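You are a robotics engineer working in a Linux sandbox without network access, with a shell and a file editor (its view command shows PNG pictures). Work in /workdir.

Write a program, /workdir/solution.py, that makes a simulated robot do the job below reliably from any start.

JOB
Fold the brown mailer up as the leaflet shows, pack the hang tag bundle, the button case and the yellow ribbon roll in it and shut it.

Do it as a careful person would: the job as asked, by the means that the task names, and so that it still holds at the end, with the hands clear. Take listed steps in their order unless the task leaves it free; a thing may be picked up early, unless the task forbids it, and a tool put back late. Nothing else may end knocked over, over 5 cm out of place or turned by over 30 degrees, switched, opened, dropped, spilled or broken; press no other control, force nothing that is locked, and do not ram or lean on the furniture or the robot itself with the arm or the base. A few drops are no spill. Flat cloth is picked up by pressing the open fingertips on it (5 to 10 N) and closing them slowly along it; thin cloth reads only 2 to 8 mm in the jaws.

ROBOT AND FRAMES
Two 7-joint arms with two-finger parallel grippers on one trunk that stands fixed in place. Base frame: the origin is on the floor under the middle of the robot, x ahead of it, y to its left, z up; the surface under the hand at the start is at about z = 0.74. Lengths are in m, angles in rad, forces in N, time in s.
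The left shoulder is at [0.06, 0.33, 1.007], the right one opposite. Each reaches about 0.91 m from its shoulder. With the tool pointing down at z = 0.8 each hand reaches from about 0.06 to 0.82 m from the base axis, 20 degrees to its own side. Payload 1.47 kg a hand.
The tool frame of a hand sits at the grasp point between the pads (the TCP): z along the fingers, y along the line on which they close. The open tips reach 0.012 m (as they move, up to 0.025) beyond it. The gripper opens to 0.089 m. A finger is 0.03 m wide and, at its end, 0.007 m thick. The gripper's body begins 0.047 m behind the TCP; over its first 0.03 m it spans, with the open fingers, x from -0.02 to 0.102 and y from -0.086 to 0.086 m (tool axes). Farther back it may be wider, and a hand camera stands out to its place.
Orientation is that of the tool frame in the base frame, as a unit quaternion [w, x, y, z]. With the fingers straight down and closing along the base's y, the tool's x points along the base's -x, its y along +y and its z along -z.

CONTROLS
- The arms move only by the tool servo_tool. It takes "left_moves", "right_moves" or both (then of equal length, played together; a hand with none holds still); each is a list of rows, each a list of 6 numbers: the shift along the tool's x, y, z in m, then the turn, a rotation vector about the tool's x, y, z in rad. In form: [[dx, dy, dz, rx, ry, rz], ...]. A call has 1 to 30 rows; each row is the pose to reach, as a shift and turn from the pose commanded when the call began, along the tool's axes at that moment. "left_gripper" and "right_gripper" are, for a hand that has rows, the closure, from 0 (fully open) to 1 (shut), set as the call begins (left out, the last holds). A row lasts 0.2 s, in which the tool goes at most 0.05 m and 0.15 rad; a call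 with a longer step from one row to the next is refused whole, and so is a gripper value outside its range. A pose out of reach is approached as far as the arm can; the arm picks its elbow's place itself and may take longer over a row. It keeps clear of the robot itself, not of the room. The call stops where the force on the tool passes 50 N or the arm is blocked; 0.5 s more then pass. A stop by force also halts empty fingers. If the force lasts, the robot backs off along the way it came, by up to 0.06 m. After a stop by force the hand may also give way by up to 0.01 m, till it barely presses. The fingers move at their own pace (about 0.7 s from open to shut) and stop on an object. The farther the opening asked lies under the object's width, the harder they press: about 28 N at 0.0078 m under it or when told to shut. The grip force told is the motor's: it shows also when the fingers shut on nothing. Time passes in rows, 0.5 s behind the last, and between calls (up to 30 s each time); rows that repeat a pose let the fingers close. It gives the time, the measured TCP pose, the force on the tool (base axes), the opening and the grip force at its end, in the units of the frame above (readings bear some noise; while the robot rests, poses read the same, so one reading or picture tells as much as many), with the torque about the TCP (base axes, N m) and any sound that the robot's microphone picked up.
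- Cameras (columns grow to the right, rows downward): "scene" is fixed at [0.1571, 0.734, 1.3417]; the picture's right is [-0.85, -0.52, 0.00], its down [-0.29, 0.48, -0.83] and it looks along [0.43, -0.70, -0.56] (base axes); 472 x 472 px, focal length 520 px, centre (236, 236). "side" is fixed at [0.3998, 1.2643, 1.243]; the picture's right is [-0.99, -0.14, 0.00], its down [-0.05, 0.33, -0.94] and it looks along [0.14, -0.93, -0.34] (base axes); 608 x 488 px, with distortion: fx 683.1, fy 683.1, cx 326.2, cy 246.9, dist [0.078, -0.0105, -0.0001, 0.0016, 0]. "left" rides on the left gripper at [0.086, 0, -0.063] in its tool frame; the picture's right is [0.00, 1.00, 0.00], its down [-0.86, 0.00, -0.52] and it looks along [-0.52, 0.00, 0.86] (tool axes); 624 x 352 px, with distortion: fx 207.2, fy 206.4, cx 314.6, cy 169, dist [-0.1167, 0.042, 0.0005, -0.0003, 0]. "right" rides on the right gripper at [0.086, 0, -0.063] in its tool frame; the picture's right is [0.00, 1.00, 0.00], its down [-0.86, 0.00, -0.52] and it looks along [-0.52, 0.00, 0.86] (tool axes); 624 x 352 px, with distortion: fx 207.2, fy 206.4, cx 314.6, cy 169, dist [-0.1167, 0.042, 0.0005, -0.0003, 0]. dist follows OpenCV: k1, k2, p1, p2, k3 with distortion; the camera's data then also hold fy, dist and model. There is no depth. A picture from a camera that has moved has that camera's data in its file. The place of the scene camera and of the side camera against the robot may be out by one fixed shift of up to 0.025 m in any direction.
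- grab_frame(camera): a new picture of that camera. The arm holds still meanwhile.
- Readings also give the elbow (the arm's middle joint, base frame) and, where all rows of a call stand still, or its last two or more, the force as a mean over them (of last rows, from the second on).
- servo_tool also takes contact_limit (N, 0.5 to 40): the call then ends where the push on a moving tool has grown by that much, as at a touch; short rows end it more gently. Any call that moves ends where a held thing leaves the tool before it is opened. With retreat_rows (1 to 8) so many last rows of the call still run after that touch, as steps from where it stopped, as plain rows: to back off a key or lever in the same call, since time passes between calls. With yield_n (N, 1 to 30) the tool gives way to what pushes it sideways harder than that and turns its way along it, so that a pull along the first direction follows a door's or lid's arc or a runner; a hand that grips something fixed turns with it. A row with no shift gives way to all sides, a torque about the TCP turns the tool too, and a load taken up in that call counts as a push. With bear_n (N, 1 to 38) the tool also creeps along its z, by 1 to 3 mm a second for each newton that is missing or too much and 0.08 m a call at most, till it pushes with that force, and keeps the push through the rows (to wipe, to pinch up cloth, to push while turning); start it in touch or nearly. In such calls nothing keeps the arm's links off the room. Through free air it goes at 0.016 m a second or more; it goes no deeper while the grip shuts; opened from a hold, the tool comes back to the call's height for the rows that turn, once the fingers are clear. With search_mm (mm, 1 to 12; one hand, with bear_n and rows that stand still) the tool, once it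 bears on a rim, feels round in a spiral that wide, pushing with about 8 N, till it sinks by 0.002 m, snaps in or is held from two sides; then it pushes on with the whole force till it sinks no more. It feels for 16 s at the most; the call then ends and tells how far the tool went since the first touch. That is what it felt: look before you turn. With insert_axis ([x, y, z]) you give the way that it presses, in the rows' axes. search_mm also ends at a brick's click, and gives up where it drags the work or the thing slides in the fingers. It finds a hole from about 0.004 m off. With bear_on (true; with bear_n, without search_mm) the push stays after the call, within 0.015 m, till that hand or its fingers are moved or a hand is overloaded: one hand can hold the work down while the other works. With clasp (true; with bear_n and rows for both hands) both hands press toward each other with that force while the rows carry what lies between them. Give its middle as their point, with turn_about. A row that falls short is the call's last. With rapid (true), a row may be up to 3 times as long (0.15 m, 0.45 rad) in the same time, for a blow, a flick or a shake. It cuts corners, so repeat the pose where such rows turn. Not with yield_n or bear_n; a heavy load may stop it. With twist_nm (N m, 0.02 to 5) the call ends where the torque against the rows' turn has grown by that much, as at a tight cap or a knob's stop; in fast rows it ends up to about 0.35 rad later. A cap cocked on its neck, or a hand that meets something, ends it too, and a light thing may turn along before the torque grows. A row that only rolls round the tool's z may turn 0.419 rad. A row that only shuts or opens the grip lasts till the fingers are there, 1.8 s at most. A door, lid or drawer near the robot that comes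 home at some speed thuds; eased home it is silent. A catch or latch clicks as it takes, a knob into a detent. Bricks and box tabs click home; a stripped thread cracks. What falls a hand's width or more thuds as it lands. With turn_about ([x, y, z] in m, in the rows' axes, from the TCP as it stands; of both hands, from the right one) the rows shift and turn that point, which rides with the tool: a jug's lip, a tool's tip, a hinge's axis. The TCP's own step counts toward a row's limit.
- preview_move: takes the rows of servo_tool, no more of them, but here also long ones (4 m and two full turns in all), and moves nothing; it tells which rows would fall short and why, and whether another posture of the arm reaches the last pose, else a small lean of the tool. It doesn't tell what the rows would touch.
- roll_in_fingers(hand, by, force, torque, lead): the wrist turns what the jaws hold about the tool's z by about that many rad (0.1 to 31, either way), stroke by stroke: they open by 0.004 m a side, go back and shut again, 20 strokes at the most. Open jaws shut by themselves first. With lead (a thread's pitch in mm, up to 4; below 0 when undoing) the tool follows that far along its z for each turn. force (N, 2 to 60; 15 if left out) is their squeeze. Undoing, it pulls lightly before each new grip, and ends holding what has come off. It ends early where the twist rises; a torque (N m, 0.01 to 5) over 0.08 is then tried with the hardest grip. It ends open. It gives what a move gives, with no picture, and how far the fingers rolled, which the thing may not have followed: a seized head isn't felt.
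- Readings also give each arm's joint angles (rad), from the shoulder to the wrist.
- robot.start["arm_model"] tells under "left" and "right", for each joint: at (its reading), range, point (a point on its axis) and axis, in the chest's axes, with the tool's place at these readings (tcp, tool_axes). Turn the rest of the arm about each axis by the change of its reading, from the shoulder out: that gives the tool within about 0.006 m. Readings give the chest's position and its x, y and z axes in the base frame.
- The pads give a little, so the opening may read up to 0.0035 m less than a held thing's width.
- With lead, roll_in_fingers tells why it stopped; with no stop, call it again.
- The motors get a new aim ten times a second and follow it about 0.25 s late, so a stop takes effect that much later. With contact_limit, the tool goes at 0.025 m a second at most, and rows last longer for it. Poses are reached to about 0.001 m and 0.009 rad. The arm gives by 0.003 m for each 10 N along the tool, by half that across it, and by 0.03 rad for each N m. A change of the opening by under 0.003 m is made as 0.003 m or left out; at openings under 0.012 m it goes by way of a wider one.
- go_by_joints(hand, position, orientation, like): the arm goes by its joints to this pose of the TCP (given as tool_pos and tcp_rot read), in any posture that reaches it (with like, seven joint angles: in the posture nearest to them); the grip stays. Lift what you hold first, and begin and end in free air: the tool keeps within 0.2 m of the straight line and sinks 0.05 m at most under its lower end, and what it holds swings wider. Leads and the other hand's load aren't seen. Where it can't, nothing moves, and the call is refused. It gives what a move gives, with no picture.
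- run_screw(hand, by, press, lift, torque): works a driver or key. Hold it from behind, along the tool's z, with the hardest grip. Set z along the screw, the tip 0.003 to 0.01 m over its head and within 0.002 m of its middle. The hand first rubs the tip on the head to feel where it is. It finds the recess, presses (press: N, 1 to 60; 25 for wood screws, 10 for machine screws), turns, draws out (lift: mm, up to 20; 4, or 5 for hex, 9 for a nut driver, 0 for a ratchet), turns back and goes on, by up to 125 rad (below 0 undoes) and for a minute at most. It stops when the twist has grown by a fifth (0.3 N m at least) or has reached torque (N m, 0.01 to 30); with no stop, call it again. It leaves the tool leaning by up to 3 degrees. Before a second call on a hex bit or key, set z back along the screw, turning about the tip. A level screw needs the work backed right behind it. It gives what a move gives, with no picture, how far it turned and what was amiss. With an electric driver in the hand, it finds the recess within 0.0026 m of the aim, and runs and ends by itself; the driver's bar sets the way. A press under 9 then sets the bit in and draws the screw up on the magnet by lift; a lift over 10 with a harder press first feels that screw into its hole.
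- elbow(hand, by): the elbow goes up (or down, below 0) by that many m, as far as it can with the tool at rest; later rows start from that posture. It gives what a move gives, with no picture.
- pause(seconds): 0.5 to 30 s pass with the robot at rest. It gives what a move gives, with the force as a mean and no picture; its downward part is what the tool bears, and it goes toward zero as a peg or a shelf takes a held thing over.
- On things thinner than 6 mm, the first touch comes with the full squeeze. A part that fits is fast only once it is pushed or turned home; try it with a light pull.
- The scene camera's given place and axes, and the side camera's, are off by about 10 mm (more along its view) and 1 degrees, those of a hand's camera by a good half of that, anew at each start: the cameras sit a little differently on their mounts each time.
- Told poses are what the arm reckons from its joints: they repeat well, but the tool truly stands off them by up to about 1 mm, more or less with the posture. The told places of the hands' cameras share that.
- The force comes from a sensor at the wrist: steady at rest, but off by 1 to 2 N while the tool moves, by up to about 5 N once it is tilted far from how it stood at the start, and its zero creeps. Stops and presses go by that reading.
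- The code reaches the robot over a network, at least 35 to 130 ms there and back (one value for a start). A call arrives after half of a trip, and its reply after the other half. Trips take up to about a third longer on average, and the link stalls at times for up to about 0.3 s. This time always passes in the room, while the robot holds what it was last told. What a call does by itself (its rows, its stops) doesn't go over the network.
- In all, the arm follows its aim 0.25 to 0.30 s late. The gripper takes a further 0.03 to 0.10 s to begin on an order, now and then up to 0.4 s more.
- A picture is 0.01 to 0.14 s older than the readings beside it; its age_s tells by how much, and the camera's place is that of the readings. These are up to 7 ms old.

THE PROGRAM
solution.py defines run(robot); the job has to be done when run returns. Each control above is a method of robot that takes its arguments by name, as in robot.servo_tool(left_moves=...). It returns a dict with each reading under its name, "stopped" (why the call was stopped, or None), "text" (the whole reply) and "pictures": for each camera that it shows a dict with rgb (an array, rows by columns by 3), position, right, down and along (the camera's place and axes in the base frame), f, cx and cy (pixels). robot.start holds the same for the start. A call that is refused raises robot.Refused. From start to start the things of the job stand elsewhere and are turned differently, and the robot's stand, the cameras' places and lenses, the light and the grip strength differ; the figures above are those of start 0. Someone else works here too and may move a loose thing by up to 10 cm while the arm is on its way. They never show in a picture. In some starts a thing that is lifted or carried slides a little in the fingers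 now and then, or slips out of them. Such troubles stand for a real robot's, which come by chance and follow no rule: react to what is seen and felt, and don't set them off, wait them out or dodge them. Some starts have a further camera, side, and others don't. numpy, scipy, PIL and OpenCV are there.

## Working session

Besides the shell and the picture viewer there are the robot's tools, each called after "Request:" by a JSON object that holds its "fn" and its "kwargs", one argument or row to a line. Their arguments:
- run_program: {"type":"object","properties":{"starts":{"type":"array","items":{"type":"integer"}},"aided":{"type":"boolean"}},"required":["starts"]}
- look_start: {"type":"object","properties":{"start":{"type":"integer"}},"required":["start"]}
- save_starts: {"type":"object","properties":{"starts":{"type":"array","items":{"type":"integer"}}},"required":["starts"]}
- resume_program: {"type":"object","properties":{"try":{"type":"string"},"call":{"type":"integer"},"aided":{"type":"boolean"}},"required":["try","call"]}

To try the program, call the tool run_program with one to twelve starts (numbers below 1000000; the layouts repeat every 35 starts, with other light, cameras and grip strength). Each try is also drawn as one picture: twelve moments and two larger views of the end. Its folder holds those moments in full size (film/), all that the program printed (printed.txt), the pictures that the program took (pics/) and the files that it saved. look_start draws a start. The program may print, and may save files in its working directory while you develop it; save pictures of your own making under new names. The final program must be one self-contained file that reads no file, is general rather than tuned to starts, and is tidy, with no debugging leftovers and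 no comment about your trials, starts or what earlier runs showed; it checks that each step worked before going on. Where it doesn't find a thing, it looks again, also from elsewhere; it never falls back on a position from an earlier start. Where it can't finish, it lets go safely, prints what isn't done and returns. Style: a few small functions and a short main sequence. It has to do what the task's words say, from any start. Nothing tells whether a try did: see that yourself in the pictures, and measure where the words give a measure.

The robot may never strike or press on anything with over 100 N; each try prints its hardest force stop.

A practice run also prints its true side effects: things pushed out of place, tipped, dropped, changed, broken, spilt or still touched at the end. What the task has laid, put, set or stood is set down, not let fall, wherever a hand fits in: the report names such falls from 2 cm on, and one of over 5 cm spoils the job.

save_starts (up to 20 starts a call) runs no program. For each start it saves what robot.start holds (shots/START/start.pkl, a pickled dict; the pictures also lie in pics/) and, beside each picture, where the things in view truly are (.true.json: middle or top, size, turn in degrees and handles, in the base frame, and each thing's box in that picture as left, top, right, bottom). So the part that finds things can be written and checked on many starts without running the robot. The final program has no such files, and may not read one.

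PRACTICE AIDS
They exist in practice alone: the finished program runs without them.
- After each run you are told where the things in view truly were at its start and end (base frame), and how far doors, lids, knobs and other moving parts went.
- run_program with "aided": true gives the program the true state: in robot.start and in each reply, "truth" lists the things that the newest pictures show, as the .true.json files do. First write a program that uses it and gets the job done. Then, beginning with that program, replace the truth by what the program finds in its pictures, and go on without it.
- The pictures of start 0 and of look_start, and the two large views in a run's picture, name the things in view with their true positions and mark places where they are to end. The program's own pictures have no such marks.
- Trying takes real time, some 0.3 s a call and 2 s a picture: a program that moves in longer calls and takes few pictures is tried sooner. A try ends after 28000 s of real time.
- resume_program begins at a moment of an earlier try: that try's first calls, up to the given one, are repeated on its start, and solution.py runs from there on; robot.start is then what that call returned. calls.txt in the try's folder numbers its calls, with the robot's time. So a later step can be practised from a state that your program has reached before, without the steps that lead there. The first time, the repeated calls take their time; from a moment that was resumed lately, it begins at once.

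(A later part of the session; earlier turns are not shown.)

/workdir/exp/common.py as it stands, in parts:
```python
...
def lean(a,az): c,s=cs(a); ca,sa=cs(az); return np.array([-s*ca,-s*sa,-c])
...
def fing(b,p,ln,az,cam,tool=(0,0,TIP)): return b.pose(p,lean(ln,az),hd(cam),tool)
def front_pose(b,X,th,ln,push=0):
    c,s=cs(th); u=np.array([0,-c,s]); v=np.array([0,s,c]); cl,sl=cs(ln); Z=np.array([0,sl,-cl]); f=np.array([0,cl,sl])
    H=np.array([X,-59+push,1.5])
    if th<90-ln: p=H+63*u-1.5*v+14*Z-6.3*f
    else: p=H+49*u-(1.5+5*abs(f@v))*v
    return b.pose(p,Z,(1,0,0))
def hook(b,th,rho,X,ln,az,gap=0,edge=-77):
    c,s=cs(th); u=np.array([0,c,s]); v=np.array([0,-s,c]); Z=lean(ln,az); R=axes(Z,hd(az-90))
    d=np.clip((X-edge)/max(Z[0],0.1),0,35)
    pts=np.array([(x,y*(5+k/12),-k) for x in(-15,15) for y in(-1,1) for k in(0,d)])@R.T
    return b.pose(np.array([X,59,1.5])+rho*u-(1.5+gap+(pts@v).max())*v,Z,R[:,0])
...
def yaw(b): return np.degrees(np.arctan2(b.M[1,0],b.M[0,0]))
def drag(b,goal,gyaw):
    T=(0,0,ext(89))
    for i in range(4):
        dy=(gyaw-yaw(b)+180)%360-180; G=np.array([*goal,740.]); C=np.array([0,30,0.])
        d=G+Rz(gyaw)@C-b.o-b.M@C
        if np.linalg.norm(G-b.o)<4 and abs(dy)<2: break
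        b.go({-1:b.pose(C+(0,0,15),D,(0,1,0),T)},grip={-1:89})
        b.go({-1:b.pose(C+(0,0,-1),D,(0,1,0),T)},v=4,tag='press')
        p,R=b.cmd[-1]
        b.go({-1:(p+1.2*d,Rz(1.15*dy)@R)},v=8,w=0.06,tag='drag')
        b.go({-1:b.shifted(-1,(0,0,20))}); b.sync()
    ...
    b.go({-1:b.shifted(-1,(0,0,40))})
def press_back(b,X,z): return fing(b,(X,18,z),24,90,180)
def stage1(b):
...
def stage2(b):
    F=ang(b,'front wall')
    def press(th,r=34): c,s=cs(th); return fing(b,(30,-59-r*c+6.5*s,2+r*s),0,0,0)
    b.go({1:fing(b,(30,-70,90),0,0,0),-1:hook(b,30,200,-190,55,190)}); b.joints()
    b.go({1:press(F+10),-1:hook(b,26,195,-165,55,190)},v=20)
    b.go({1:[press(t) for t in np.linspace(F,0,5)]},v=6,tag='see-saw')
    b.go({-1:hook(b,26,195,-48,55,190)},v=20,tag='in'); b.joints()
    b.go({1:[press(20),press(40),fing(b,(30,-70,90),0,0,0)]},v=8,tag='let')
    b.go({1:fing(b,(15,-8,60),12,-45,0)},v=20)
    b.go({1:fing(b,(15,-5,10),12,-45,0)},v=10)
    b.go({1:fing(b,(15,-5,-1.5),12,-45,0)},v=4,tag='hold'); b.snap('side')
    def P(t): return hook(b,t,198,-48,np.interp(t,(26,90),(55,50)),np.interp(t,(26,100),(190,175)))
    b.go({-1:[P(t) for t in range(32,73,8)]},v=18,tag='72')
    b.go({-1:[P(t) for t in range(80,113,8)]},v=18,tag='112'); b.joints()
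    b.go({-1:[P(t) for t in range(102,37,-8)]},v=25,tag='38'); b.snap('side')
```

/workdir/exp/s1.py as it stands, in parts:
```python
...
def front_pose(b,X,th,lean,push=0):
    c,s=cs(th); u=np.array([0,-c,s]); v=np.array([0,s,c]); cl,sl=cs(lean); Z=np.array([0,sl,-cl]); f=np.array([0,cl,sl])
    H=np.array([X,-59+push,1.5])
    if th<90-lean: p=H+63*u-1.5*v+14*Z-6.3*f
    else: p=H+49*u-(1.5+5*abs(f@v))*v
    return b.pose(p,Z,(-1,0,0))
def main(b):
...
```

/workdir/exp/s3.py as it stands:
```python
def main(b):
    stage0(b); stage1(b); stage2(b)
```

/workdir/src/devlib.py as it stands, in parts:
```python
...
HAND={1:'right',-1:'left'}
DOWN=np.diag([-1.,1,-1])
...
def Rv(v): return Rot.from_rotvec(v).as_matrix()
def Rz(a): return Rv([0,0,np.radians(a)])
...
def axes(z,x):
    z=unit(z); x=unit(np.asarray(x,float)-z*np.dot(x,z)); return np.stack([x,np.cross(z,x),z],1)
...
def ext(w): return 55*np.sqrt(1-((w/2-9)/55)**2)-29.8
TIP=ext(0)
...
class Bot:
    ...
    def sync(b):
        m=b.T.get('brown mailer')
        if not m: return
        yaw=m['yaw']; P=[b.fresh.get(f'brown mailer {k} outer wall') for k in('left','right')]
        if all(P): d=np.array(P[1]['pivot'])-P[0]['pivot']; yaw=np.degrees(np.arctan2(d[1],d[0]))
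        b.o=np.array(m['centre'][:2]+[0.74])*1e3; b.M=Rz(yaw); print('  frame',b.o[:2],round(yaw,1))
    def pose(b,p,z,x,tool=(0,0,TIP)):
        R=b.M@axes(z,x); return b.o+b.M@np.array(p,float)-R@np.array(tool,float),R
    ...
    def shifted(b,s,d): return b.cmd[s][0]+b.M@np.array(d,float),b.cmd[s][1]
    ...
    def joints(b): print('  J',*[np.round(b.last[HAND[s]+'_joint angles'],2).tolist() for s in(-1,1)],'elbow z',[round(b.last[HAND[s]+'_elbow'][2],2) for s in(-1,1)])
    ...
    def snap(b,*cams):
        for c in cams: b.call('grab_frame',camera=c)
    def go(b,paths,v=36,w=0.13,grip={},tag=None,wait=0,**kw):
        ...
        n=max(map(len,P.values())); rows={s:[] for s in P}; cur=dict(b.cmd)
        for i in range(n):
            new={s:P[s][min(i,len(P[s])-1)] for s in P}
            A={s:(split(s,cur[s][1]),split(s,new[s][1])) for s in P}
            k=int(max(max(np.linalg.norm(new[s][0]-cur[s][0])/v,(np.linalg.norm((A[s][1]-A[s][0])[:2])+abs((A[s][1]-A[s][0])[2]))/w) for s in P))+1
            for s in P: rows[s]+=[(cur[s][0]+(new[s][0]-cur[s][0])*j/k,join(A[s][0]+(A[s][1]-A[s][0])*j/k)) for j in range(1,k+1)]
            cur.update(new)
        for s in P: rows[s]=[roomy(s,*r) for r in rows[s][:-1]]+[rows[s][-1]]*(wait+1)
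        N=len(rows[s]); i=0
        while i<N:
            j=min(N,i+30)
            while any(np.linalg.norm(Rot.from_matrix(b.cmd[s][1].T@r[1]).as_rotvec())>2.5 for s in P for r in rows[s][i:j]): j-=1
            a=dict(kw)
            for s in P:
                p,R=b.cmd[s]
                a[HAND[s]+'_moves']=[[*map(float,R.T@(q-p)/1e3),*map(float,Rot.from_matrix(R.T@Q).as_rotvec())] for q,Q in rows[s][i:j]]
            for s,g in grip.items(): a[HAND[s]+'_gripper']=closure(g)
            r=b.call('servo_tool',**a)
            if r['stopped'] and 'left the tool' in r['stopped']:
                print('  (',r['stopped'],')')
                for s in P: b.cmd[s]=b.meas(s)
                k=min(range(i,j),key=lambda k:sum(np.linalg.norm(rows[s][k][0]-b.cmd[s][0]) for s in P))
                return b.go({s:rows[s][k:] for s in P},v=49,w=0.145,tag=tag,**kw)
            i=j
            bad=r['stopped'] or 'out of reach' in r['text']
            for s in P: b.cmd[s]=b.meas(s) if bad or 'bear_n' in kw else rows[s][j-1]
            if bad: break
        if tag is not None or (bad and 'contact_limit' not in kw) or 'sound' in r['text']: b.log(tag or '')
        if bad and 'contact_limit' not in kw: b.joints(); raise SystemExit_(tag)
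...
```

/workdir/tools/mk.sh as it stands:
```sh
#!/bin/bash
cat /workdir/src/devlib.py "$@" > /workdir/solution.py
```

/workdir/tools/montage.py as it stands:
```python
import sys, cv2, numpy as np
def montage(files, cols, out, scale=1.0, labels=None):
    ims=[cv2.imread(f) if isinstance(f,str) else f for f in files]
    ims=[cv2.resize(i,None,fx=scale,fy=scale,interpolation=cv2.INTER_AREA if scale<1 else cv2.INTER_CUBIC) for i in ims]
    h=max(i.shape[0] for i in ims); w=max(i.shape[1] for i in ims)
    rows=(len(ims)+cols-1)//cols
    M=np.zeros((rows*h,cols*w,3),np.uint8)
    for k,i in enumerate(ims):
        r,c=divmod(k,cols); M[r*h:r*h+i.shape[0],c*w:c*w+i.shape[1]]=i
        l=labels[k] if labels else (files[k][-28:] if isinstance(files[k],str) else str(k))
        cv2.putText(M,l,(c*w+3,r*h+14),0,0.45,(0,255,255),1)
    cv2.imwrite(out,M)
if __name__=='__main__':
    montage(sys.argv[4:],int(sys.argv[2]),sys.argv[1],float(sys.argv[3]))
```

View /workdir/view/maps.png

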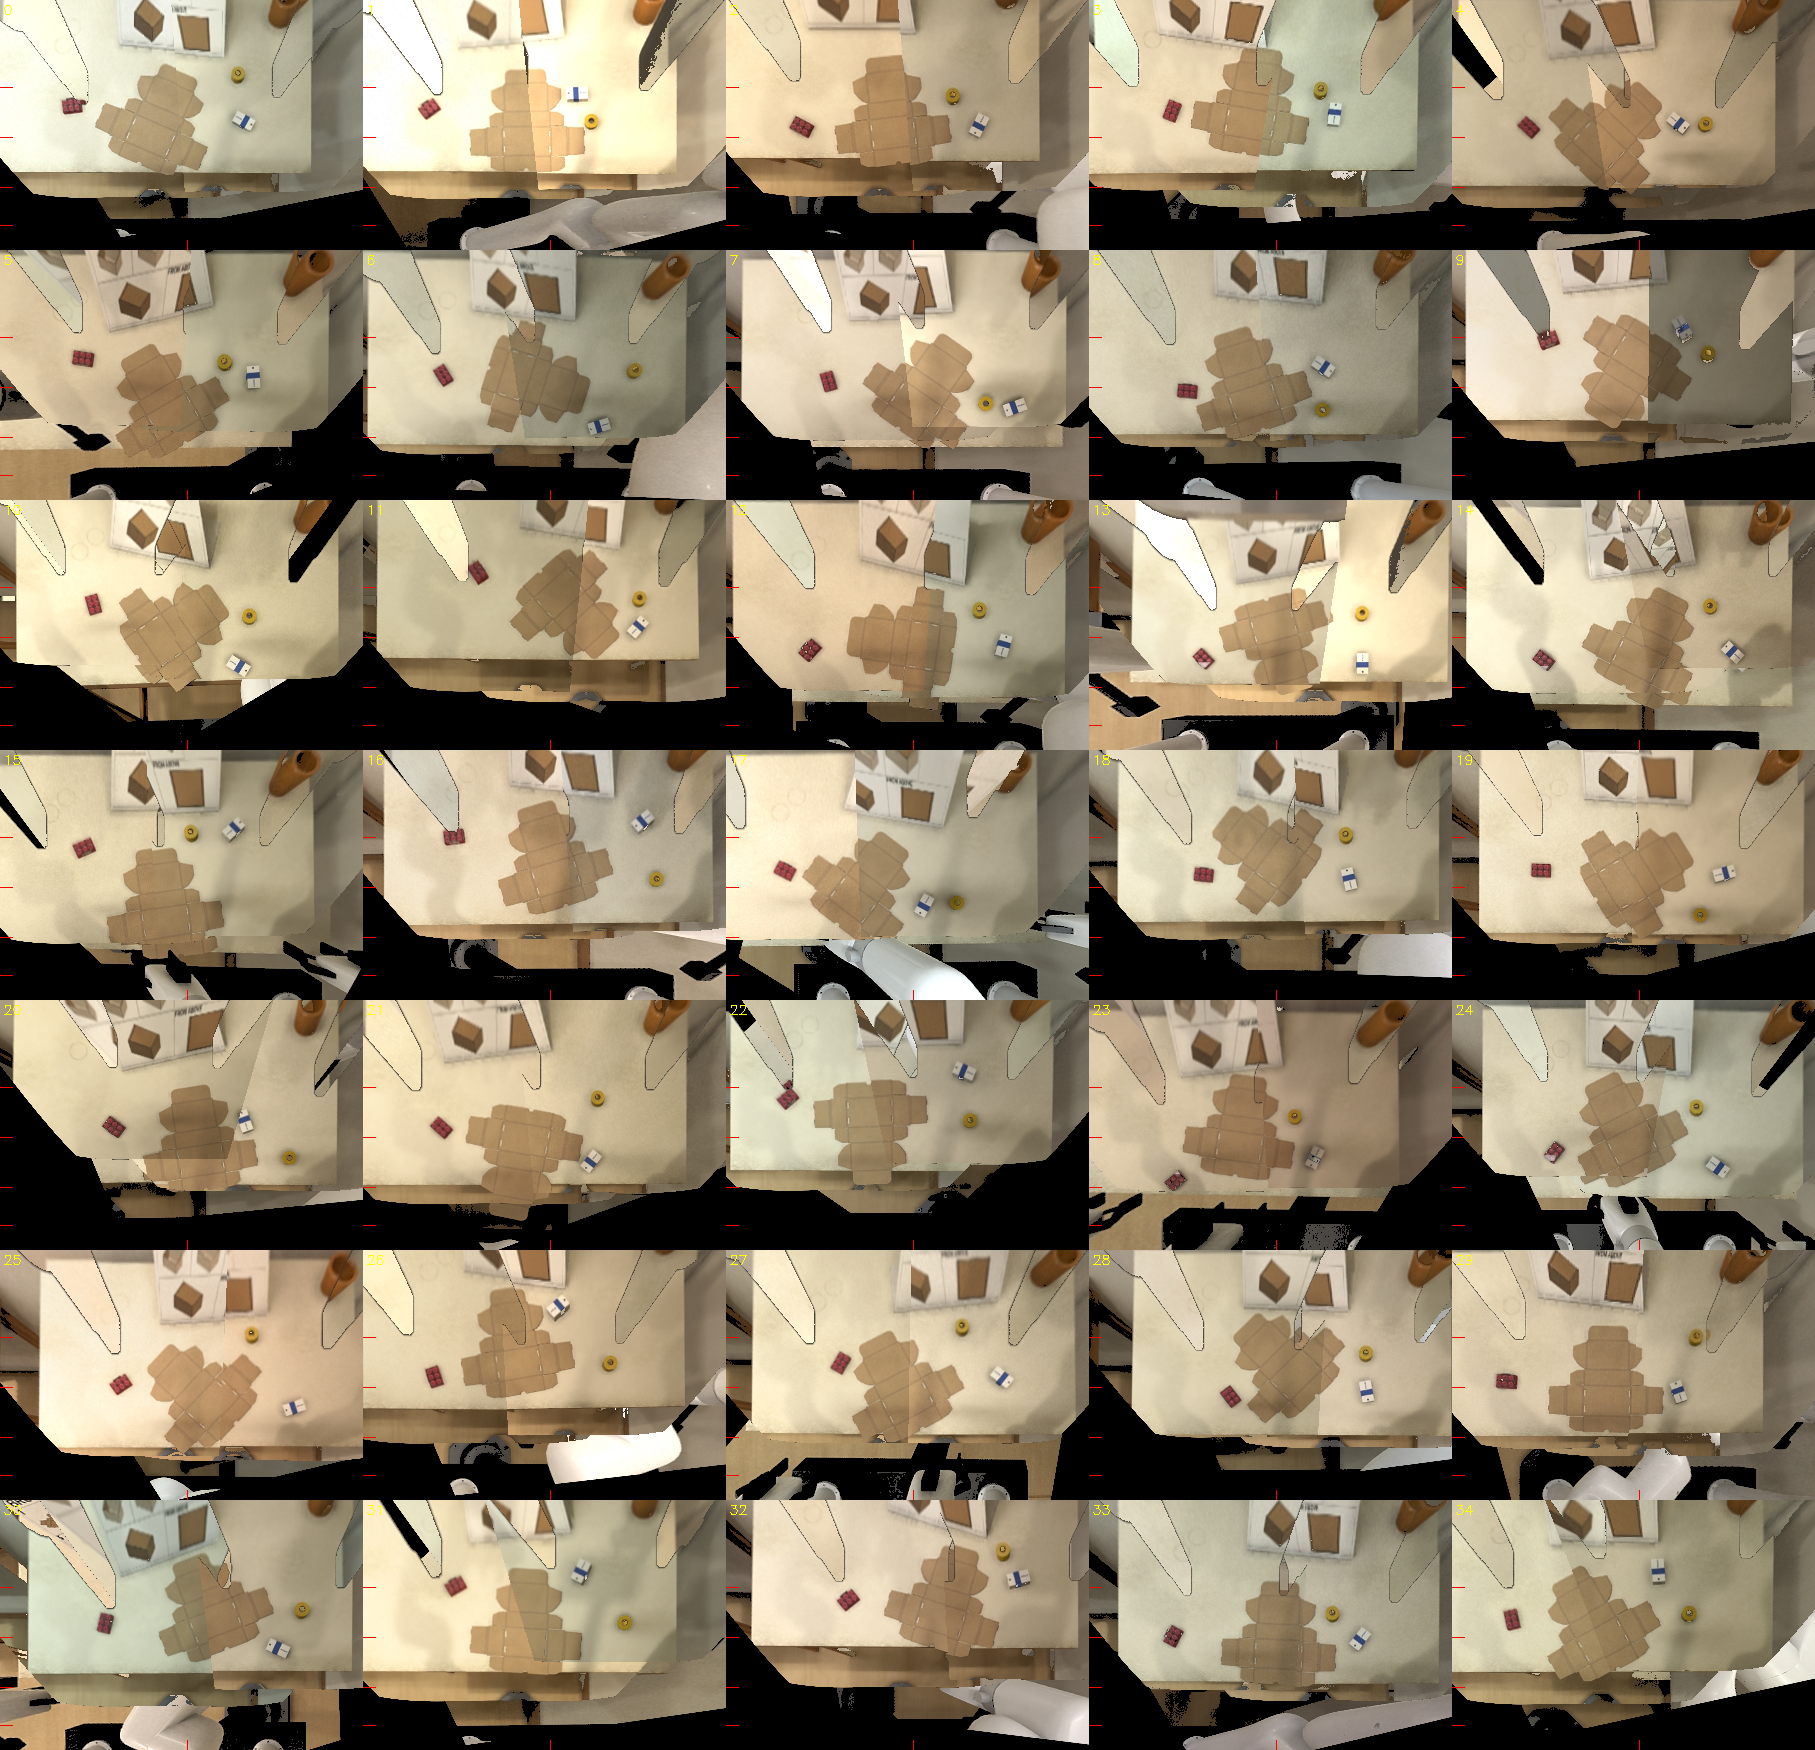

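View /workdir/shots/33/pics/000_side.png

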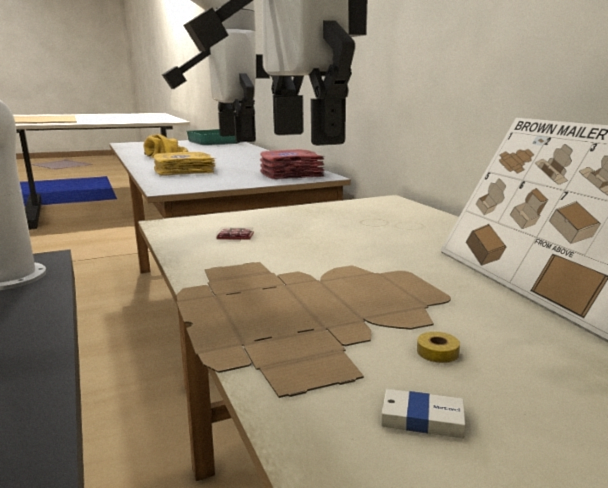

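```bash
cd /workdir && python3 - <<'E'
import re
s=open('exp/common.py').read()
s=s.replace("return b.pose(p,Z,(1,0,0))","return b.pose(p,Z,(-1,0,0))")
i=s.index('def drag('); j=s.index('def press_back')
s=s[:i]+'''def drag(b,goal,gyaw,pts={-1:(-125,0),1:(125,0)}):
    for i in range(4):
        y0=yaw(b); dy=(gyaw-y0+180)%360-180; G=np.array([*goal,740.])
        if np.linalg.norm(G-b.o)<3 and abs(dy)<1.5: break
        def P(s,t,z): return b.o+(G-b.o)*t+Rz(y0+dy*t)@(*pts[s],z+TIP),DOWN
        b.go({s:P(s,0,12) for s in HAND},grip={-1:0,1:0})
        b.go({s:P(s,0,-0.5) for s in HAND},v=4,tag='press')
        b.go({s:[P(s,t,-0.5) for t in np.linspace(0,1,6)[1:]] for s in HAND},v=10,tag='drag')
        b.go({s:P(s,1,25) for s in HAND}); b.snap('left'); b.sync()
def stage0(b):
    b.go({s:(b.cmd[s][0]-(0,0,150),DOWN) for s in HAND},grip={-1:0,1:0})
    drag(b,(287+97,50),-65)
    b.go({s:b.shifted(s,(0,0,70)) for s in HAND})
'''+s[j:]
open('exp/common.py','w').write(s)
E
tools/mk.sh exp/common.py exp/s3.py
```

```text
(no output)
```

Request:
{"fn": "run_program", "kwargs": {
  "starts": [33],
  "aided": true
}}

```text
start 33: the program ran to its end; ended at 83 s after 47 calls; force stops 0; side effects: trims box is still touched; picture: runs/025_start33/film.png
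truly, at the start (base frame, m): brown mailer middle [0.428, -0.004, 0.741], turned -92.0 degrees; hang tag bundle middle [0.49, -0.325, 0.748], turned -37.0 degrees; brown mailer inside top [0.432, -0.005, 0.743], turned -92.0 degrees; button case middle [0.498, 0.416, 0.748], turned 152.0 degrees; yellow ribbon roll middle [0.59, -0.217, 0.748], turned -40.0 degrees; brown mailer left wall top middle [0.434, 0.155, 0.741], turned to 0.0 degrees (shut 90.0, open 0.0); brown mailer left outer wall middle [0.433, 0.12, 0.741], turned to -0.0 degrees (shut 90.0, open 0.0); brown mailer left inner wall middle [0.435, 0.19, 0.741], turned to 0.0 degrees (shut 90.0, open 0.0); brown mailer left back ear middle [0.521, 0.108, 0.741], turned to 0.0 degrees (shut 90.0, open 0.0); brown mailer left front ear middle [0.343, 0.115, 0.741], turned to -0.0 degrees (shut 90.0, open 0.0); brown mailer right inner wall middle [0.42, -0.198, 0.741], turned to 0.0 degrees (shut 90.0, open 0.0); brown mailer right wall top middle [0.421, -0.164, 0.741], turned to 0.0 degrees (shut 90.0, open 0.0); brown mailer back wall middle [0.518, -0.008, 0.741], turned to -0.0 degrees (shut 90.0, open 0.0); brown mailer right outer wall middle [0.423, -0.129, 0.741], turned to -0.0 degrees (shut 90.0, open 0.0); brown mailer front wall middle [0.337, -0.001, 0.741], turned to 0.0 degrees (shut 90.0, open 0.0); brown mailer left lid wing middle [0.612, 0.094, 0.741], turned to 0.0 degrees (shut 90.0, open 0.0)
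truly, at the end (base frame, m): brown mailer middle [0.383, 0.038, 0.741], turned -50.0 degrees; hang tag bundle middle [0.49, -0.325, 0.748], turned -37.0 degrees; brown mailer inside top [0.386, 0.041, 0.743], turned -50.0 degrees; button case middle [0.498, 0.416, 0.748], turned 152.0 degrees; yellow ribbon roll middle [0.59, -0.217, 0.748], turned -40.0 degrees; brown mailer tuck flap middle [0.544, 0.175, 0.88], turned to -0.2 degrees (shut 90.0, open 0.0); brown mailer back wall middle [0.446, 0.092, 0.763], turned to 42.0 degrees (shut 90.0, open 0.0); brown mailer front wall middle [0.32, -0.015, 0.762], turned to 39.9 degrees (shut 90.0, open 0.0); brown mailer lid middle [0.496, 0.134, 0.823], turned to 0.8 degrees (shut 90.0, open 0.0); brown mailer right outer wall middle [0.464, -0.057, 0.742], turned to 0.4 degrees (shut 90.0, open 0.0); brown mailer right back ear middle [0.521, 0.003, 0.762], turned to 0.1 degrees (shut 90.0, open 0.0); brown mailer left outer wall middle [0.302, 0.134, 0.742], turned to 0.0 degrees (shut 90.0, open 0.0); brown mailer right front ear middle [0.396, -0.103, 0.761], turned to 0.1 degrees (shut 90.0, open 0.0); brown mailer left back ear middle [0.37, 0.18, 0.762], turned to 0.0 degrees (shut 90.0, open 0.0); brown mailer left front ear middle [0.245, 0.074, 0.761], turned to 0.0 degrees (shut 90.0, open 0.0); brown mailer left lid wing middle [0.428, 0.215, 0.823], turned to -0.3 degrees (shut 90.0, open 0.0)
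truly, parts that move: brown mailer left wall top turns from 90 (shut) to 0 (open) degrees: 0 at the start, 0 to 0.4 on the way, 0.4 at the end; brown mailer left outer wall turns from 90 (shut) to 0 (open) degrees: -0 at the start, -0.1 to 0.1 on the way, 0 at the end; brown mailer left inner wall turns from 90 (shut) to 0 (open) degrees: 0 at the start, 0 to 0 on the way, -0 at the end; brown mailer left back ear turns from 90 (shut) to 0 (open) degrees: 0 at the start, 0 to 0 on the way, 0 at the end; brown mailer left front ear turns from 90 (shut) to 0 (open) degrees: -0 at the start, -0 to 0.1 on the way, 0 at the end; brown mailer right inner wall turns from 90 (shut) to 0 (open) degrees: 0 at the start, 0 to 0 on the way, -0 at the end; brown mailer right wall top turns from 90 (shut) to 0 (open) degrees: 0 at the start, 0 to 0.5 on the way, 0.5 at the end; brown mailer back wall turns from 90 (shut) to 0 (open) degrees: -0 at the start, -0.7 to 96.6 on the way, 42 at the end
7.4]w0 m[0 0 1]y-77t0 
#9 drag| l[-134  -43    3]F[-0.5  3.1  6.5]w0 r[110   6   3]F[ 3.1 -1.7  7.8]w0 m[-10  -9   1]y-71t0 
  frame [395.  50.] -70.9
#13 press| l[-125    1    3]F[-2.9  0.2  7.3]w0 r[125   0   3]F[ 1.3 -3.2  7.5]w0 m[0 0 1]y-71t0 
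#14 drag| l[-127  -21    3]F[-0.5  3.5  6.5]w0 r[121   3   3]F[ 2.2 -1.9  7.7]w0 m[-3 -4  1]y-68t0 
  frame [389.  51.] -67.7
#18 press| l[-125    0    3]F[-3.  -1.2  8.3]w0 r[125   0   3]F[ 1.1 -2.7  7.1]w0 m[0 0 1]y-68t0 
#19 drag| l[-124   -9    3]F[-1.   3.2  6.1]w0 r[124   1   3]F[ 1.8 -2.5  7.9]w0 m[ 0 -1  1]y-67t0 
  frame [388.  51.] -66.3
  J [0.6, 0.29, -0.14, 2.18, 0.43, 1.0, 2.15] [1.79, -0.08, -0.65, 2.72, -1.19, 0.35, 0.26] elbow z [1.27, 1.3]
#27 hold| l[-30  18   3]F[-5.1 -3.3 15.4]w0 r[ -31 -162   40]F[ 1.  -0.8 -0.6]w0 m[0 0 1]y-67t0 
#29 edge| l[-29  21   4]F[-2.4  0.8 13.2]w0 r[ -30 -125  -17]F[ 1.7 -6.9 -0.8]w0 m[0 3 1]y-67t0 
#30 15| l[-28  21   4]F[-1.7  1.6 12.6]w0 r[ -30 -123   -1]F[ 1.2 -6.8 -2.6]w0 m[1 4 2]y-67t0 F13
#31 100| l[-28  22   4]F[-0.8  2.9 11.5]w0 r[-31 -54  51]F[ 1.2 -4.1 -1.2]w0 m[1 5 1]y-67t0 F95
  J [0.64, 0.38, -0.18, 2.17, 0.49, 0.92, 2.09] [1.9, 0.2, -0.82, 2.5, -1.91, 0.35, 0.97] elbow z [1.26, 1.29]
#32 back| l[-28  22   4]F[-1.2  2.8 11.7]w0 r[ -30 -115   41]F[ 1.3 -0.9 -0.5]w0 m[1 5 1]y-66t0 F50
#33 clear| l[-30  18  57]F[ 0.3 -0.6  0.3]w0 r[ -10 -114   90]F[ 1.3 -1.  -0.5]w0 m[1 4 2]y-66t0 F50
  frame [392.  52.] -66.6
  J [0.08, 0.21, -0.44, 2.4, 1.44, 1.02, -0.9] [2.08, 0.1, -1.21, 2.35, 0.13, 0.75, 1.93] elbow z [1.28, 1.3]
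#37 see-saw| l[-166  239   77]F[0.2 0.4 0.1]w0 r[ 29 -93   3]F[-0.4  0.8  2.6]w0 m[  0 -10  27]y-67t26 F25
#38 in| l[-48 250  57]F[-0.3  0.9  0.2]w0 r[ 29 -94   3]F[-0.3  0.   3.5]w0 m[ 3 -9 26]y-68t25 F24
  J [0.24, 0.4, -0.25, 2.22, 1.76, 0.84, -0.9] [1.84, 0.34, -0.9, 2.45, 0.53, 0.54, 1.66] elbow z [1.26, 1.27]
#39 let| l[-48 249  56]F[-0.   0.7 -0.3]w0 r[ 30 -71  90]F[-0.  -0.1 -0.1]w0 m[ 3 -6 18]y-69t16 F38
#42 hold| l[-49 249  56]F[-0.9  0.8 -1.5]w0 r[15 -3  5]F[ 2.5 -2.6 13.8]w0 m[ 5 -2  1]y-70t0 B17 F39 lid11
#44 72| l[-48 144 182]F[-0.6  1.6  0.2]w0 r[16 -2  5]F[ 2.8  0.7 11.8]w0 m[ 6 -1  1]y-72t0 B66 F39 lid10
#45 112| l[-48   4 196]F[-0.9  7.3  4.7]w0 r[12 -4  5]F[-1.2 -7.8 15.5]w0 m[  8 -13   2]y-50t0 B97 F40 lid8
  J [0.44, -0.59, -0.06, 2.84, 1.25, 0.62, -0.27] [1.57, 0.44, -0.68, 2.3, 0.93, 0.37, 1.26] elbow z [1.28, 1.25]
#46 38| l[-48 236  96]F[-0.2  0.2 -0.3]w0 r[12 -4  5]F[-0.6 -3.  13.2]w0 m[  9 -14   1]y-50t0 B42 F40
```

```bash
cd /workdir && python3 - <<'E'
s=open('exp/common.py').read()
i=s.index('def drag('); j=s.index('def press_back')
s=s[:i]+'''def cage(b,goal,gyaw,k=1):
    y0=yaw(b); dy=(gyaw-y0+180)%360-180; G=np.array([*goal,740.])
    def P(s,t,z,out=0):
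        M=Rz(y0+dy*t); return b.o+(G-b.o)*t+M@(s*(149+out),s*k*(75+out),z+TIP),M@axes(D,(0,-1,0))
    b.go({s:P(s,0,12,8) for s in HAND},grip={-1:0,1:0})
    b.go({s:P(s,0,0,8) for s in HAND},v=4,tag='down')
    b.go({s:P(s,0,0) for s in HAND},v=3,tag='in')
    b.go({s:[P(s,t,0) for t in np.linspace(0,1,6)[1:]] for s in HAND},v=10,tag='drag')
    b.go({s:[P(s,1,1,4),P(s,1,30,4)] for s in HAND}); b.snap('left'); b.sync()
def stage0(b):
    b.go({s:(b.cmd[s][0]-(0,0,150),DOWN) for s in HAND},grip={-1:0,1:0})
    cage(b,(287+97,50),-65)
    b.go({s:b.shifted(s,(0,0,70)) for s in HAND})
def hold_pose(b,s,z): return b.pose((s*190,0,z),lean(15,90-90*s),(s,0,0),(15,0,ext(70)))
def hold(b,s):
    b.go({s:hold_pose(b,s,12)},v=25,grip={s:70}); b.go({s:hold_pose(b,s,-3)},v=4,tag='hold')
'''+s[j:]
i=s.index("    b.go({1:fing(b,(15,-8,60)")
s=s[:i]+'''    b.go({1:hold_pose(b,1,100)}); hold(b,1); b.joints()
    def P(t): return hook(b,t,198,-48,np.interp(t,(26,80,120,150),(55,50,35,25)),np.interp(t,(26,80,120,150),(190,175,135,120)))
    b.go({-1:[P(t) for t in range(32,113,8)]},v=18,tag='112'); b.joints()
    b.go({-1:[P(t) for t in range(120,145,8)]},v=18,tag='144'); b.joints()
    b.go({-1:P(152)},v=10,tag='152'); b.snap('side')
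    b.go({-1:P(152)},wait=35,tag='dwell')
    b.go({-1:[P(t) for t in range(144,63,-8)]},v=25,tag='64'); b.snap('side')
    b.go({-1:b.shifted(-1,(-110,0,0)),1:b.shifted(1,(0,0,40))},tag='clear'); b.sync()
def stage3(b):
    X=-30
    b.go({-1:hold_pose(b,-1,150),1:hold_pose(b,1,130)},grip={1:0})
    b.go({1:front_pose(b,X,60,45,-50)}); hold(b,-1); b.joints()
    b.go({1:front_pose(b,X,30,45,-10)},v=15)
    b.go({1:[front_pose(b,X,t,45,2) for t in range(30,141,10)]+[front_pose(b,X,147,45,2)]},v=6,wait=40,tag='147'); b.joints()
    b.go({1:[front_pose(b,X,t,45) for t in range(140,59,-10)]+[front_pose(b,X,60,45,-25)]},v=12,tag='back'); b.snap('side')
'''
open('exp/common.py','w').write(s)
open('exp/s3.py','w').write("def main(b):\n    stage0(b); stage1(b); stage2(b); stage3(b)\n")
E
tools/mk.sh exp/common.py exp/s3.py
```

```text
(no output)
```

Request:
{"fn": "run_program", "kwargs": {
  "starts": [33],
  "aided": true
}}

```text
start 33: the program crashed; ended at 94 s after 40 calls; force stops 0; side effects: none; picture: runs/026_start33/film.png
truly, at the start (base frame, m): brown mailer middle [0.428, -0.004, 0.741], turned -92.0 degrees; hang tag bundle middle [0.49, -0.325, 0.748], turned -37.0 degrees; brown mailer inside top [0.432, -0.005, 0.743], turned -92.0 degrees; button case middle [0.498, 0.416, 0.748], turned 152.0 degrees; yellow ribbon roll middle [0.59, -0.217, 0.748], turned -40.0 degrees; brown mailer left wall top middle [0.434, 0.155, 0.741], turned to 0.0 degrees (shut 90.0, open 0.0); brown mailer left outer wall middle [0.433, 0.12, 0.741], turned to -0.0 degrees (shut 90.0, open 0.0); brown mailer left inner wall middle [0.435, 0.19, 0.741], turned to 0.0 degrees (shut 90.0, open 0.0); brown mailer left back ear middle [0.521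, 0.108, 0.741], turned to 0.0 degrees (shut 90.0, open 0.0); brown mailer left front ear middle [0.343, 0.115, 0.741], turned to -0.0 degrees (shut 90.0, open 0.0); brown mailer right inner wall middle [0.42, -0.198, 0.741], turned to 0.0 degrees (shut 90.0, open 0.0); brown mailer right wall top middle [0.421, -0.164, 0.741], turned to 0.0 degrees (shut 90.0, open 0.0); brown mailer back wall middle [0.518, -0.008, 0.741], turned to -0.0 degrees (shut 90.0, open 0.0); brown mailer right outer wall middle [0.423, -0.129, 0.741], turned to -0.0 degrees (shut 90.0, open 0.0); brown mailer front wall middle [0.337, -0.001, 0.741], turned to 0.0 degrees (shut 90.0, open 0.0); brown mailer left lid wing middle [0.612, 0.094, 0.741], turned to 0.0 degrees (shut 90.0, open 0.0)
truly, at the end (base frame, m): brown mailer middle [0.337, 0.023, 0.742], turned -51.0 degrees; hang tag bundle middle [0.49, -0.325, 0.748], turned -37.0 degrees; brown mailer inside top [0.34, 0.025, 0.743], turned -51.0 degrees; button case middle [0.498, 0.416, 0.748], turned 152.0 degrees; yellow ribbon roll middle [0.59, -0.217, 0.748], turned -40.0 degrees; brown mailer right front ear middle [0.345, -0.12, 0.761], turned to 0.7 degrees (shut 90.0, open 0.0); brown mailer front wall middle [0.272, -0.029, 0.761], turned to 39.0 degrees (shut 90.0, open 0.0); brown mailer right outer wall middle [0.415, -0.075, 0.742], turned to 0.0 degrees (shut 90.0, open 0.0); brown mailer left lid wing middle [0.339, 0.159, 0.859], turned to 1.4 degrees (shut 90.0, open 0.0); brown mailer right wall top middle [0.437, -0.102, 0.742], turned to -0.4 degrees (shut 90.0, open 0.0); brown mailer right back ear middle [0.462, -0.026, 0.771], turned to -1.2 degrees (shut 90.0, open 0.0); brown mailer back wall middle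 [0.389, 0.064, 0.772], turned to 75.9 degrees (shut 90.0, open 0.0); brown mailer right lid wing middle [0.471, -0.005, 0.859], turned to -1.3 degrees (shut 90.0, open 0.0); brown mailer right inner wall middle [0.458, -0.129, 0.742], turned to 0.3 degrees (shut 90.0, open 0.0); brown mailer lid middle [0.405, 0.077, 0.859], turned to 1.3 degrees (shut 90.0, open 0.0); brown mailer left back ear middle [0.316, 0.155, 0.771], turned to -0.1 degrees (shut 90.0, open 0.0)
truly, parts that move: brown mailer left wall top turns from 90 (shut) to 0 (open) degrees: 0 at the start, 0 to 0.1 on the way, 0.1 at the end; brown mailer left outer wall turns from 90 (shut) to 0 (open) degrees: -0 at the start, -0.1 to 0.1 on the way, -0 at the end; brown mailer left inner wall turns from 90 (shut) to 0 (open) degrees: 0 at the start, 0 to 0.1 on the way, 0.1 at the end; brown mailer left back ear turns from 90 (shut) to 0 (open) degrees: 0 at the start, -0.1 to 0.1 on the way, -0.1 at the end; brown mailer left front ear turns from 90 (shut) to 0 (open) degrees: -0 at the start, -0 to 1 on the way, 0.9 at the end; brown mailer right inner wall turns from 90 (shut) to 0 (open) degrees: 0 at the start, 0 to 5.3 on the way, 0.3 at the end; brown mailer right wall top turns from 90 (shut) to 0 (open) degrees: 0 at the start, -0.4 to 5.3 on the way, -0.4 at the end; brown mailer back wall turns from 90 (shut) to 0 (open) degrees: -0 at the start, -0.6 to 123.3 on the way, 75.9 at the end
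 F24
  J [0.09, 0.36, -0.09, 2.28, 1.79, 0.77, -0.94] [1.9, 0.35, -0.96, 2.46, 0.57, 0.55, 1.58] elbow z [1.26, 1.27]
#24 let| l[-48 249  56]F[ 0.2  0.4 -0.1]w0 r[ 29 -70  90]F[-0.3 -0.3 -0.2]w0 m[ 3 -5 18]y-66t16 F38
#27 hold| l[-48 249  56]F[-0.3  0.3 -0.3]w0 r[173   2   0]F[-1.9  0.4 10. ]w71 m[ 9 -7 38]y-65t15 B4 lid3 Ri5 Ro5 Rt5
  J [0.09, 0.36, -0.09, 2.28, 1.79, 0.77, -0.94] [1.25, 0.55, -0.87, 2.19, 0.97, 0.85, 0.81] elbow z [1.26, 1.24]
#28 112| l[-49  -2 190]F[-0.6  1.4 -0.1]w0 r[173   0   0]F[-2.8 -2.5 12.6]w71 m[  5 -58  29]y-51t12 B87 wL2 lid9 eRB-6 Ri3 Ro5 Rt4
  J [0.22, -0.33, 0.07, 2.53, 0.82, 1.05, -0.38] [1.25, 0.55, -0.87, 2.19, 0.96, 0.86, 0.82] elbow z [1.3, 1.24]
#29 144| l[-48 -97 124]F[0.1 0.5 1. ]w0 r[173   0   0]F[-2.7 -2.5 12.8]w71 m[  3 -58   2]y-51t0 B123 lid7
  J [0.36, -0.31, 0.27, 2.64, 0.72, 0.91, -0.41] [1.25, 0.55, -0.87, 2.19, 0.96, 0.86, 0.82] elbow z [1.3, 1.24]
#30 152| l[ -48 -114   99]F[0.3 0.4 0.8]w0 r[173   0   0]F[-2.7 -2.6 13. ]w71 m[  3 -58   2]y-51t0 F39 lid7
#33 dwell| l[ -48 -114  100]F[-0.   0.2  0.7]w0 r[173   0   0]F[-2.9 -2.5 12.7]w71 m[  3 -58   2]y-51t0 F39 lid7
#34 64| l[-48 171 168]F[-0.   0.1 -0.2]w0 r[173   0   0]F[-2.5 -2.1 12.4]w71 m[  3 -58   2]y-51t0 B76 F39
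  ( stopped in row 3 (right hand): the held thing left the tool; the commanded pose is now the measured one )
#37 clear| l[-159  170  168]F[-0.   0.4 -0.1]w0 r[174   0  36]F[-0.1  0.6  0.4]w70 m[  3 -58   2]y-51t0 B76 F39
  frame [337.  23.] -51.0
Traceback (most recent call last):
  File "solution.py", line 101, in run
    try: main(b)
         ~~~~^^^
  File "solution.py", line 174, in main
    stage0(b); stage1(b); stage2(b); stage3(b)
                                     ~~~~~~^^^
  File "solution.py", line 169, in stage3
    b.go({1:front_pose(b,X,60,45,-50)}); hold(b,-1); b.joints()
    ~~~~^^^^^^^^^^^^^^^^^^^^^^^^^^^^^^^
  File "solution.py", line 84, in go
    r=b.call('servo_tool',**a)
  File "solution.py", line 59, in call
    r=getattr(b.r,name)(**k); b.n+=1; b.note(r)
Refused: row 8 steps farther than a row can; nothing moved
```

```bash
cd /workdir && head -c 2500 runs/026_start33/printed.txt; ls runs/026_start33/film runs/026_start33/pics; python3 tools/montage.py view/a.png 3 0.8 $(ls runs/026_start33/film/*.png | sed -n 5,10p)
```

```text
  frame [428.  -4.] -92.1
#3 down| l[-158  -83    0]F[ 0.  -0.1 -0.1]w0 r[157  83   0]F[-0.1 -0.3  0.5]w0 m[0 0 1]y-92t0 
#4 in| l[-151  -77    0]F[-4.  -3.9  3.3]w0 r[151  76   0]F[3.7 2.3 0.1]w0 m[ 0 -1  1]y-92t0 
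#5 drag| l[-152 -183   -1]F[-1.8 -2.8  0. ]w0 r[48 90  0]F[2.2 2.7 0. ]w0 m[-52 -46   2]y-65t0 
  frame [384.  50.] -64.4
  J [0.4, 0.27, 0.07, 2.21, 0.38, 0.96, 2.22] [1.87, -0.11, -0.74, 2.75, -1.24, 0.36, 0.26] elbow z [1.27, 1.3]
#12 hold| l[-30  18   3]F[-4.7 -3.1 14.2]w0 r[ -31 -162   40]F[ 1.  -0.7 -0.6]w0 m[0 0 1]y-64t0 
#14 edge| l[-28  21   4]F[-1.4  1.3 11.4]w0 r[ -30 -125  -16]F[ 1.  -6.8 -1. ]w0 m[0 3 1]y-65t0 
#15 15| l[-28  22   4]F[-1.3  1.7 12.4]w0 r[ -30 -123   -1]F[ 1.  -6.  -2.9]w0 m[1 4 2]y-65t1 F13
#16 100| l[-28  22   4]F[-0.1  2.9 10.9]w0 r[-30 -55  50]F[ 0.5 -4.  -1.7]w0 m[1 5 1]y-64t0 F94
  J [0.4, 0.36, 0.07, 2.21, 0.4, 0.86, 2.18] [1.93, 0.19, -0.86, 2.52, -1.98, 0.34, 1.0] elbow z [1.26, 1.29]
#17 back| l[-28  22   4]F[-0.2  2.8 10.8]w0 r[ -31 -114   41]F[ 1.2 -0.9 -0.5]w0 m[1 5 1]y-64t0 F50
#18 clear| l[-31  18  57]F[-0.1 -0.  -0.1]w0 r[  -9 -114   91]F[ 1.3 -0.8 -0.2]w0 m[1 4 2]y-64t0 F50
  frame [388.  51.] -64.3
  J [-0.1, 0.14, -0.28, 2.46, 1.44, 0.97, -0.91] [2.22, 0.12, -1.37, 2.36, 0.18, 0.76, 1.85] elbow z [1.29, 1.3]
#22 see-saw| l[-165  239   76]F[ 0.1  0.4 -0.1]w0 r[ 30 -93   3]F[-0.6  1.1  2.5]w0 m[ 0 -9 27]y-65t25 F25
#23 in| l[-48 249  56]F[-0.4  0.5  0.3]w0 r[ 30 -94   3]F[-0.3  0.   3. ]w0 m[ 2 -8 26]y-66t25 F24
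  J [0.09, 0.36, -0.09, 2.28, 1.79, 0.77, -0.94] [1.9, 0.35, -0.96, 2.46, 0.57, 0.55, 1.58] elbow z [1.26, 1.27]
#24 let| l[-48 249  56]F[ 0.2  0.4 -0.1]w0 r[ 29 -70  90]F[-0.3 -0.3 -0.2]w0 m[ 3 -5 18]y-66t16 F38
#27 hold| l[-48 249  56]F[-0.3  0.3 -0.3]w0 r[173   2   0]F[-1.9  0.4 10. ]w71 m[ 9 -7 38]y-65t15 B4 lid3 Ri5 Ro5 Rt5
  J [0.09, 0.36, -0.09, 2.28, 1.79, 0.77, -0.94] [1.25, 0.55, -0.87, 2.19, 0.97, 0.85, 0.81] elbow z [1.26, 1.24]
#28 112| l[-49  -2 190]F[-0.6  1.4 -0.1]w0 r[173   0   0]F[-2.8 -2.5 12.6]w71 m[  5 -58  29]y-51t12 B87 wL2 lid9 eRB-6 Ri3 Ro5 Rt4
  J [0.22, -0.33, 0.07, 2.53, 0.82, 1.05, -0.38] [1.25, 0.55, -0.87, 2.19, 0.96, 0.86, 0.82] elbow z [1.3, 1.24]
#29 144| l[-48 -97 124]F[0.1 0.5 1. ]w0 r[173   0   0]F[-2.7 -2.5 12.8]w71 m[  3 -58   2]y-51t0 B123 lid7
  J [0.36, -0.31, 0.27, 2.64, 0.72, 0.91, -0.41] [1.25, 0.55, -0.87, 2.19, 0.96, 0.86, 0.82] elbow z [1.3, 1.24]
#30 152| l[ -48 -114   99]F[0.3 0.4 0.8]w0 r[173   0   0]F[-2.7 -2.6 13. ]w71 m[  3 -58   2]y-51t0runs/026_start33/film:
00_0s.png
01_6s.png
02_21s.png
03_27s.png
04_35s.png
05_43s.png
06_54s.png
07_64s.png
08_74s.png
09_82s.png
10_94s.png
11_94s.png

runs/026_start33/pics:
000_left.json
000_left.png
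000_right.json
000_right.png
000_scene.json
000_scene.png
000_side.json
000_side.png
008_left.json
008_left.png
040_side.json
040_side.png
046_side.json
046_side.png
```

View /workdir/view/a.png

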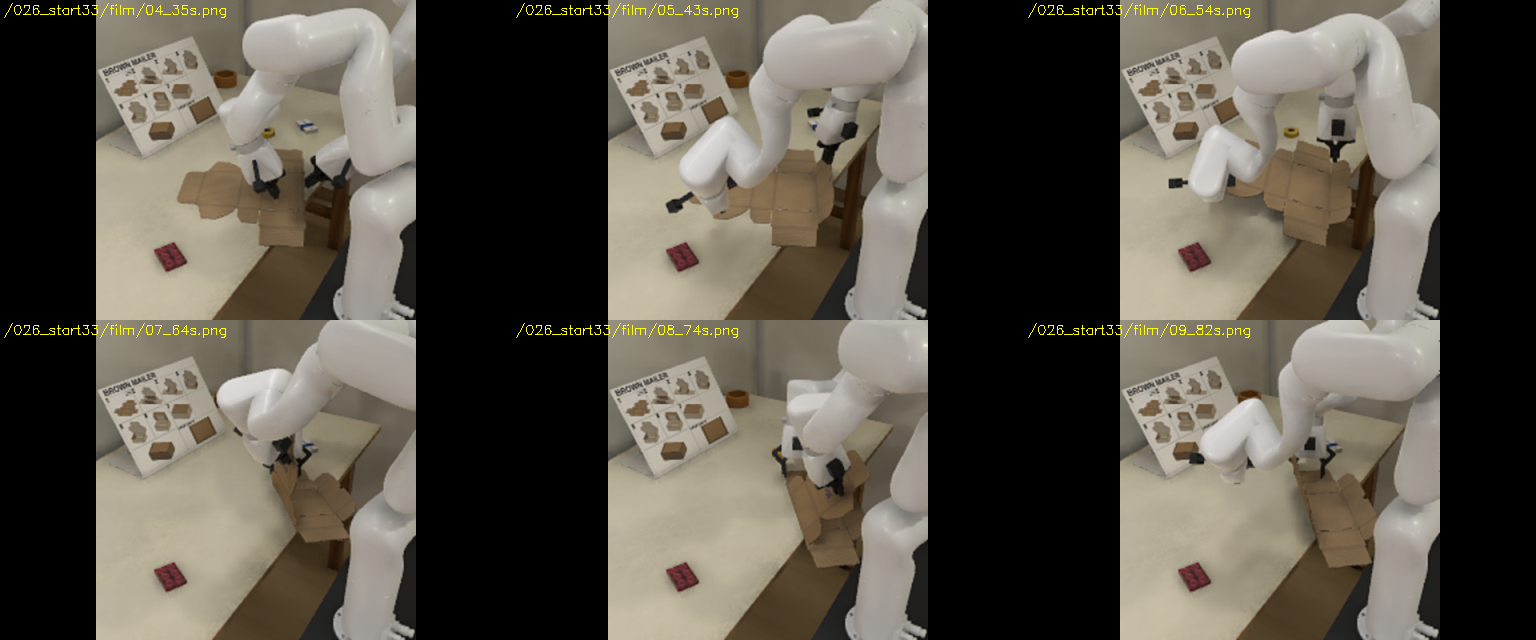

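```bash
cd /workdir && python3 - <<'E'
s=open('src/devlib.py').read()
s=s.replace("""        N=len(rows[s]); i=0
""","""        for s in P: rows[s]=[b.cmd[s]]+rows[s]
        i=1
        while i<len(rows[s]):
            if any(np.linalg.norm(rows[t][i][0]-rows[t][i-1][0])>49.5 for t in P):
                for t in P: (p,R),(q,Q)=rows[t][i-1:i+1]; rows[t].insert(i,((p+q)/2,R@Rv(Rot.from_matrix(R.T@Q).as_rotvec()/2)))
            else: i+=1
        for s in P: rows[s]=rows[s][1:]
        N=len(rows[s]); i=0
""")
s=s.replace("""                print('  (',r['stopped'],')')\n""","")
open('src/devlib.py','w').write(s)
s=open('exp/common.py').read()
s=s.replace("s*(149+out),s*k*(75+out)","s*(151+out),s*k*(77+out)")
i=s.index("    b.go({1:hold_pose(b,1,100)}); hold(b,1)")
s=s[:i]+'''    b.go({1:fing(b,(20,-5,60),18,-45,0)},v=20)
    b.go({1:fing(b,(20,-5,10),18,-45,0)},v=10)
    b.go({1:fing(b,(20,-5,-1.5),18,-45,0)},v=4,tag='hold')
    b.go({-1:[lid_pose(b,t) for t in range(32,97,8)]},v=18,wait=10,tag='96')
    b.go({-1:[lid_pose(b,t) for t in range(88,23,-8)]},v=25,tag='24')
    b.go({-1:b.shifted(-1,(-120,0,0)),1:b.shifted(1,(0,0,80))},tag='clear'); b.sync()
def lid_pose(b,t,X=-48): return hook(b,t,198,X,np.interp(t,(26,80,120,150),(55,50,35,25)),np.interp(t,(26,80,120,150),(190,175,135,120)))
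def stage3(b):
    X=-30
    b.go({-1:b.shifted(-1,(0,0,100)),1:front_pose(b,X,60,45,-50)})
    b.go({-1:press_back(b,X,100)}); b.go({-1:press_back(b,X,10)})
    b.go({-1:press_back(b,X,-2.5),1:front_pose(b,X,30,45,-10)},v=5,tag='hold')
    b.go({1:[front_pose(b,X,t,45,2) for t in range(30,141,10)]+[front_pose(b,X,149,45,2)]},v=6,wait=40,tag='149'); b.joints()
    b.go({1:[front_pose(b,X,t,45) for t in range(140,69,-10)]+[front_pose(b,X,70,45,-25)]},v=12,tag='back')
    b.go({1:b.shifted(1,(20,0,70)),-1:b.shifted(-1,(0,0,100))},tag='clear'); b.sync()
def stage4(b):
    p,R=lid_pose(b,28,-165)
    b.go({-1:(p+(0,0,90),R),1:hold_pose(b,1,110)},grip={1:70}); b.go({-1:(p,R)}); hold(b,1)
    b.go({-1:lid_pose(b,28)},v=20,tag='in')
    b.go({-1:[lid_pose(b,t) for t in range(32,153,8)]},v=18,wait=40,tag='152'); b.joints()
    b.go({-1:[lid_pose(b,t) for t in range(144,71,-8)]},v=25,tag='72'); b.snap('side')
    b.go({-1:b.shifted(-1,(-110,0,0)),1:b.shifted(1,(0,0,40))},tag='clear'); b.sync()
'''
open('exp/common.py','w').write(s)
open('exp/s3.py','w').write("def main(b):\n    stage0(b); stage1(b); stage2(b); stage3(b); stage4(b)\n")
E
tools/mk.sh exp/common.py exp/s3.py
```

```text
(no output)
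```

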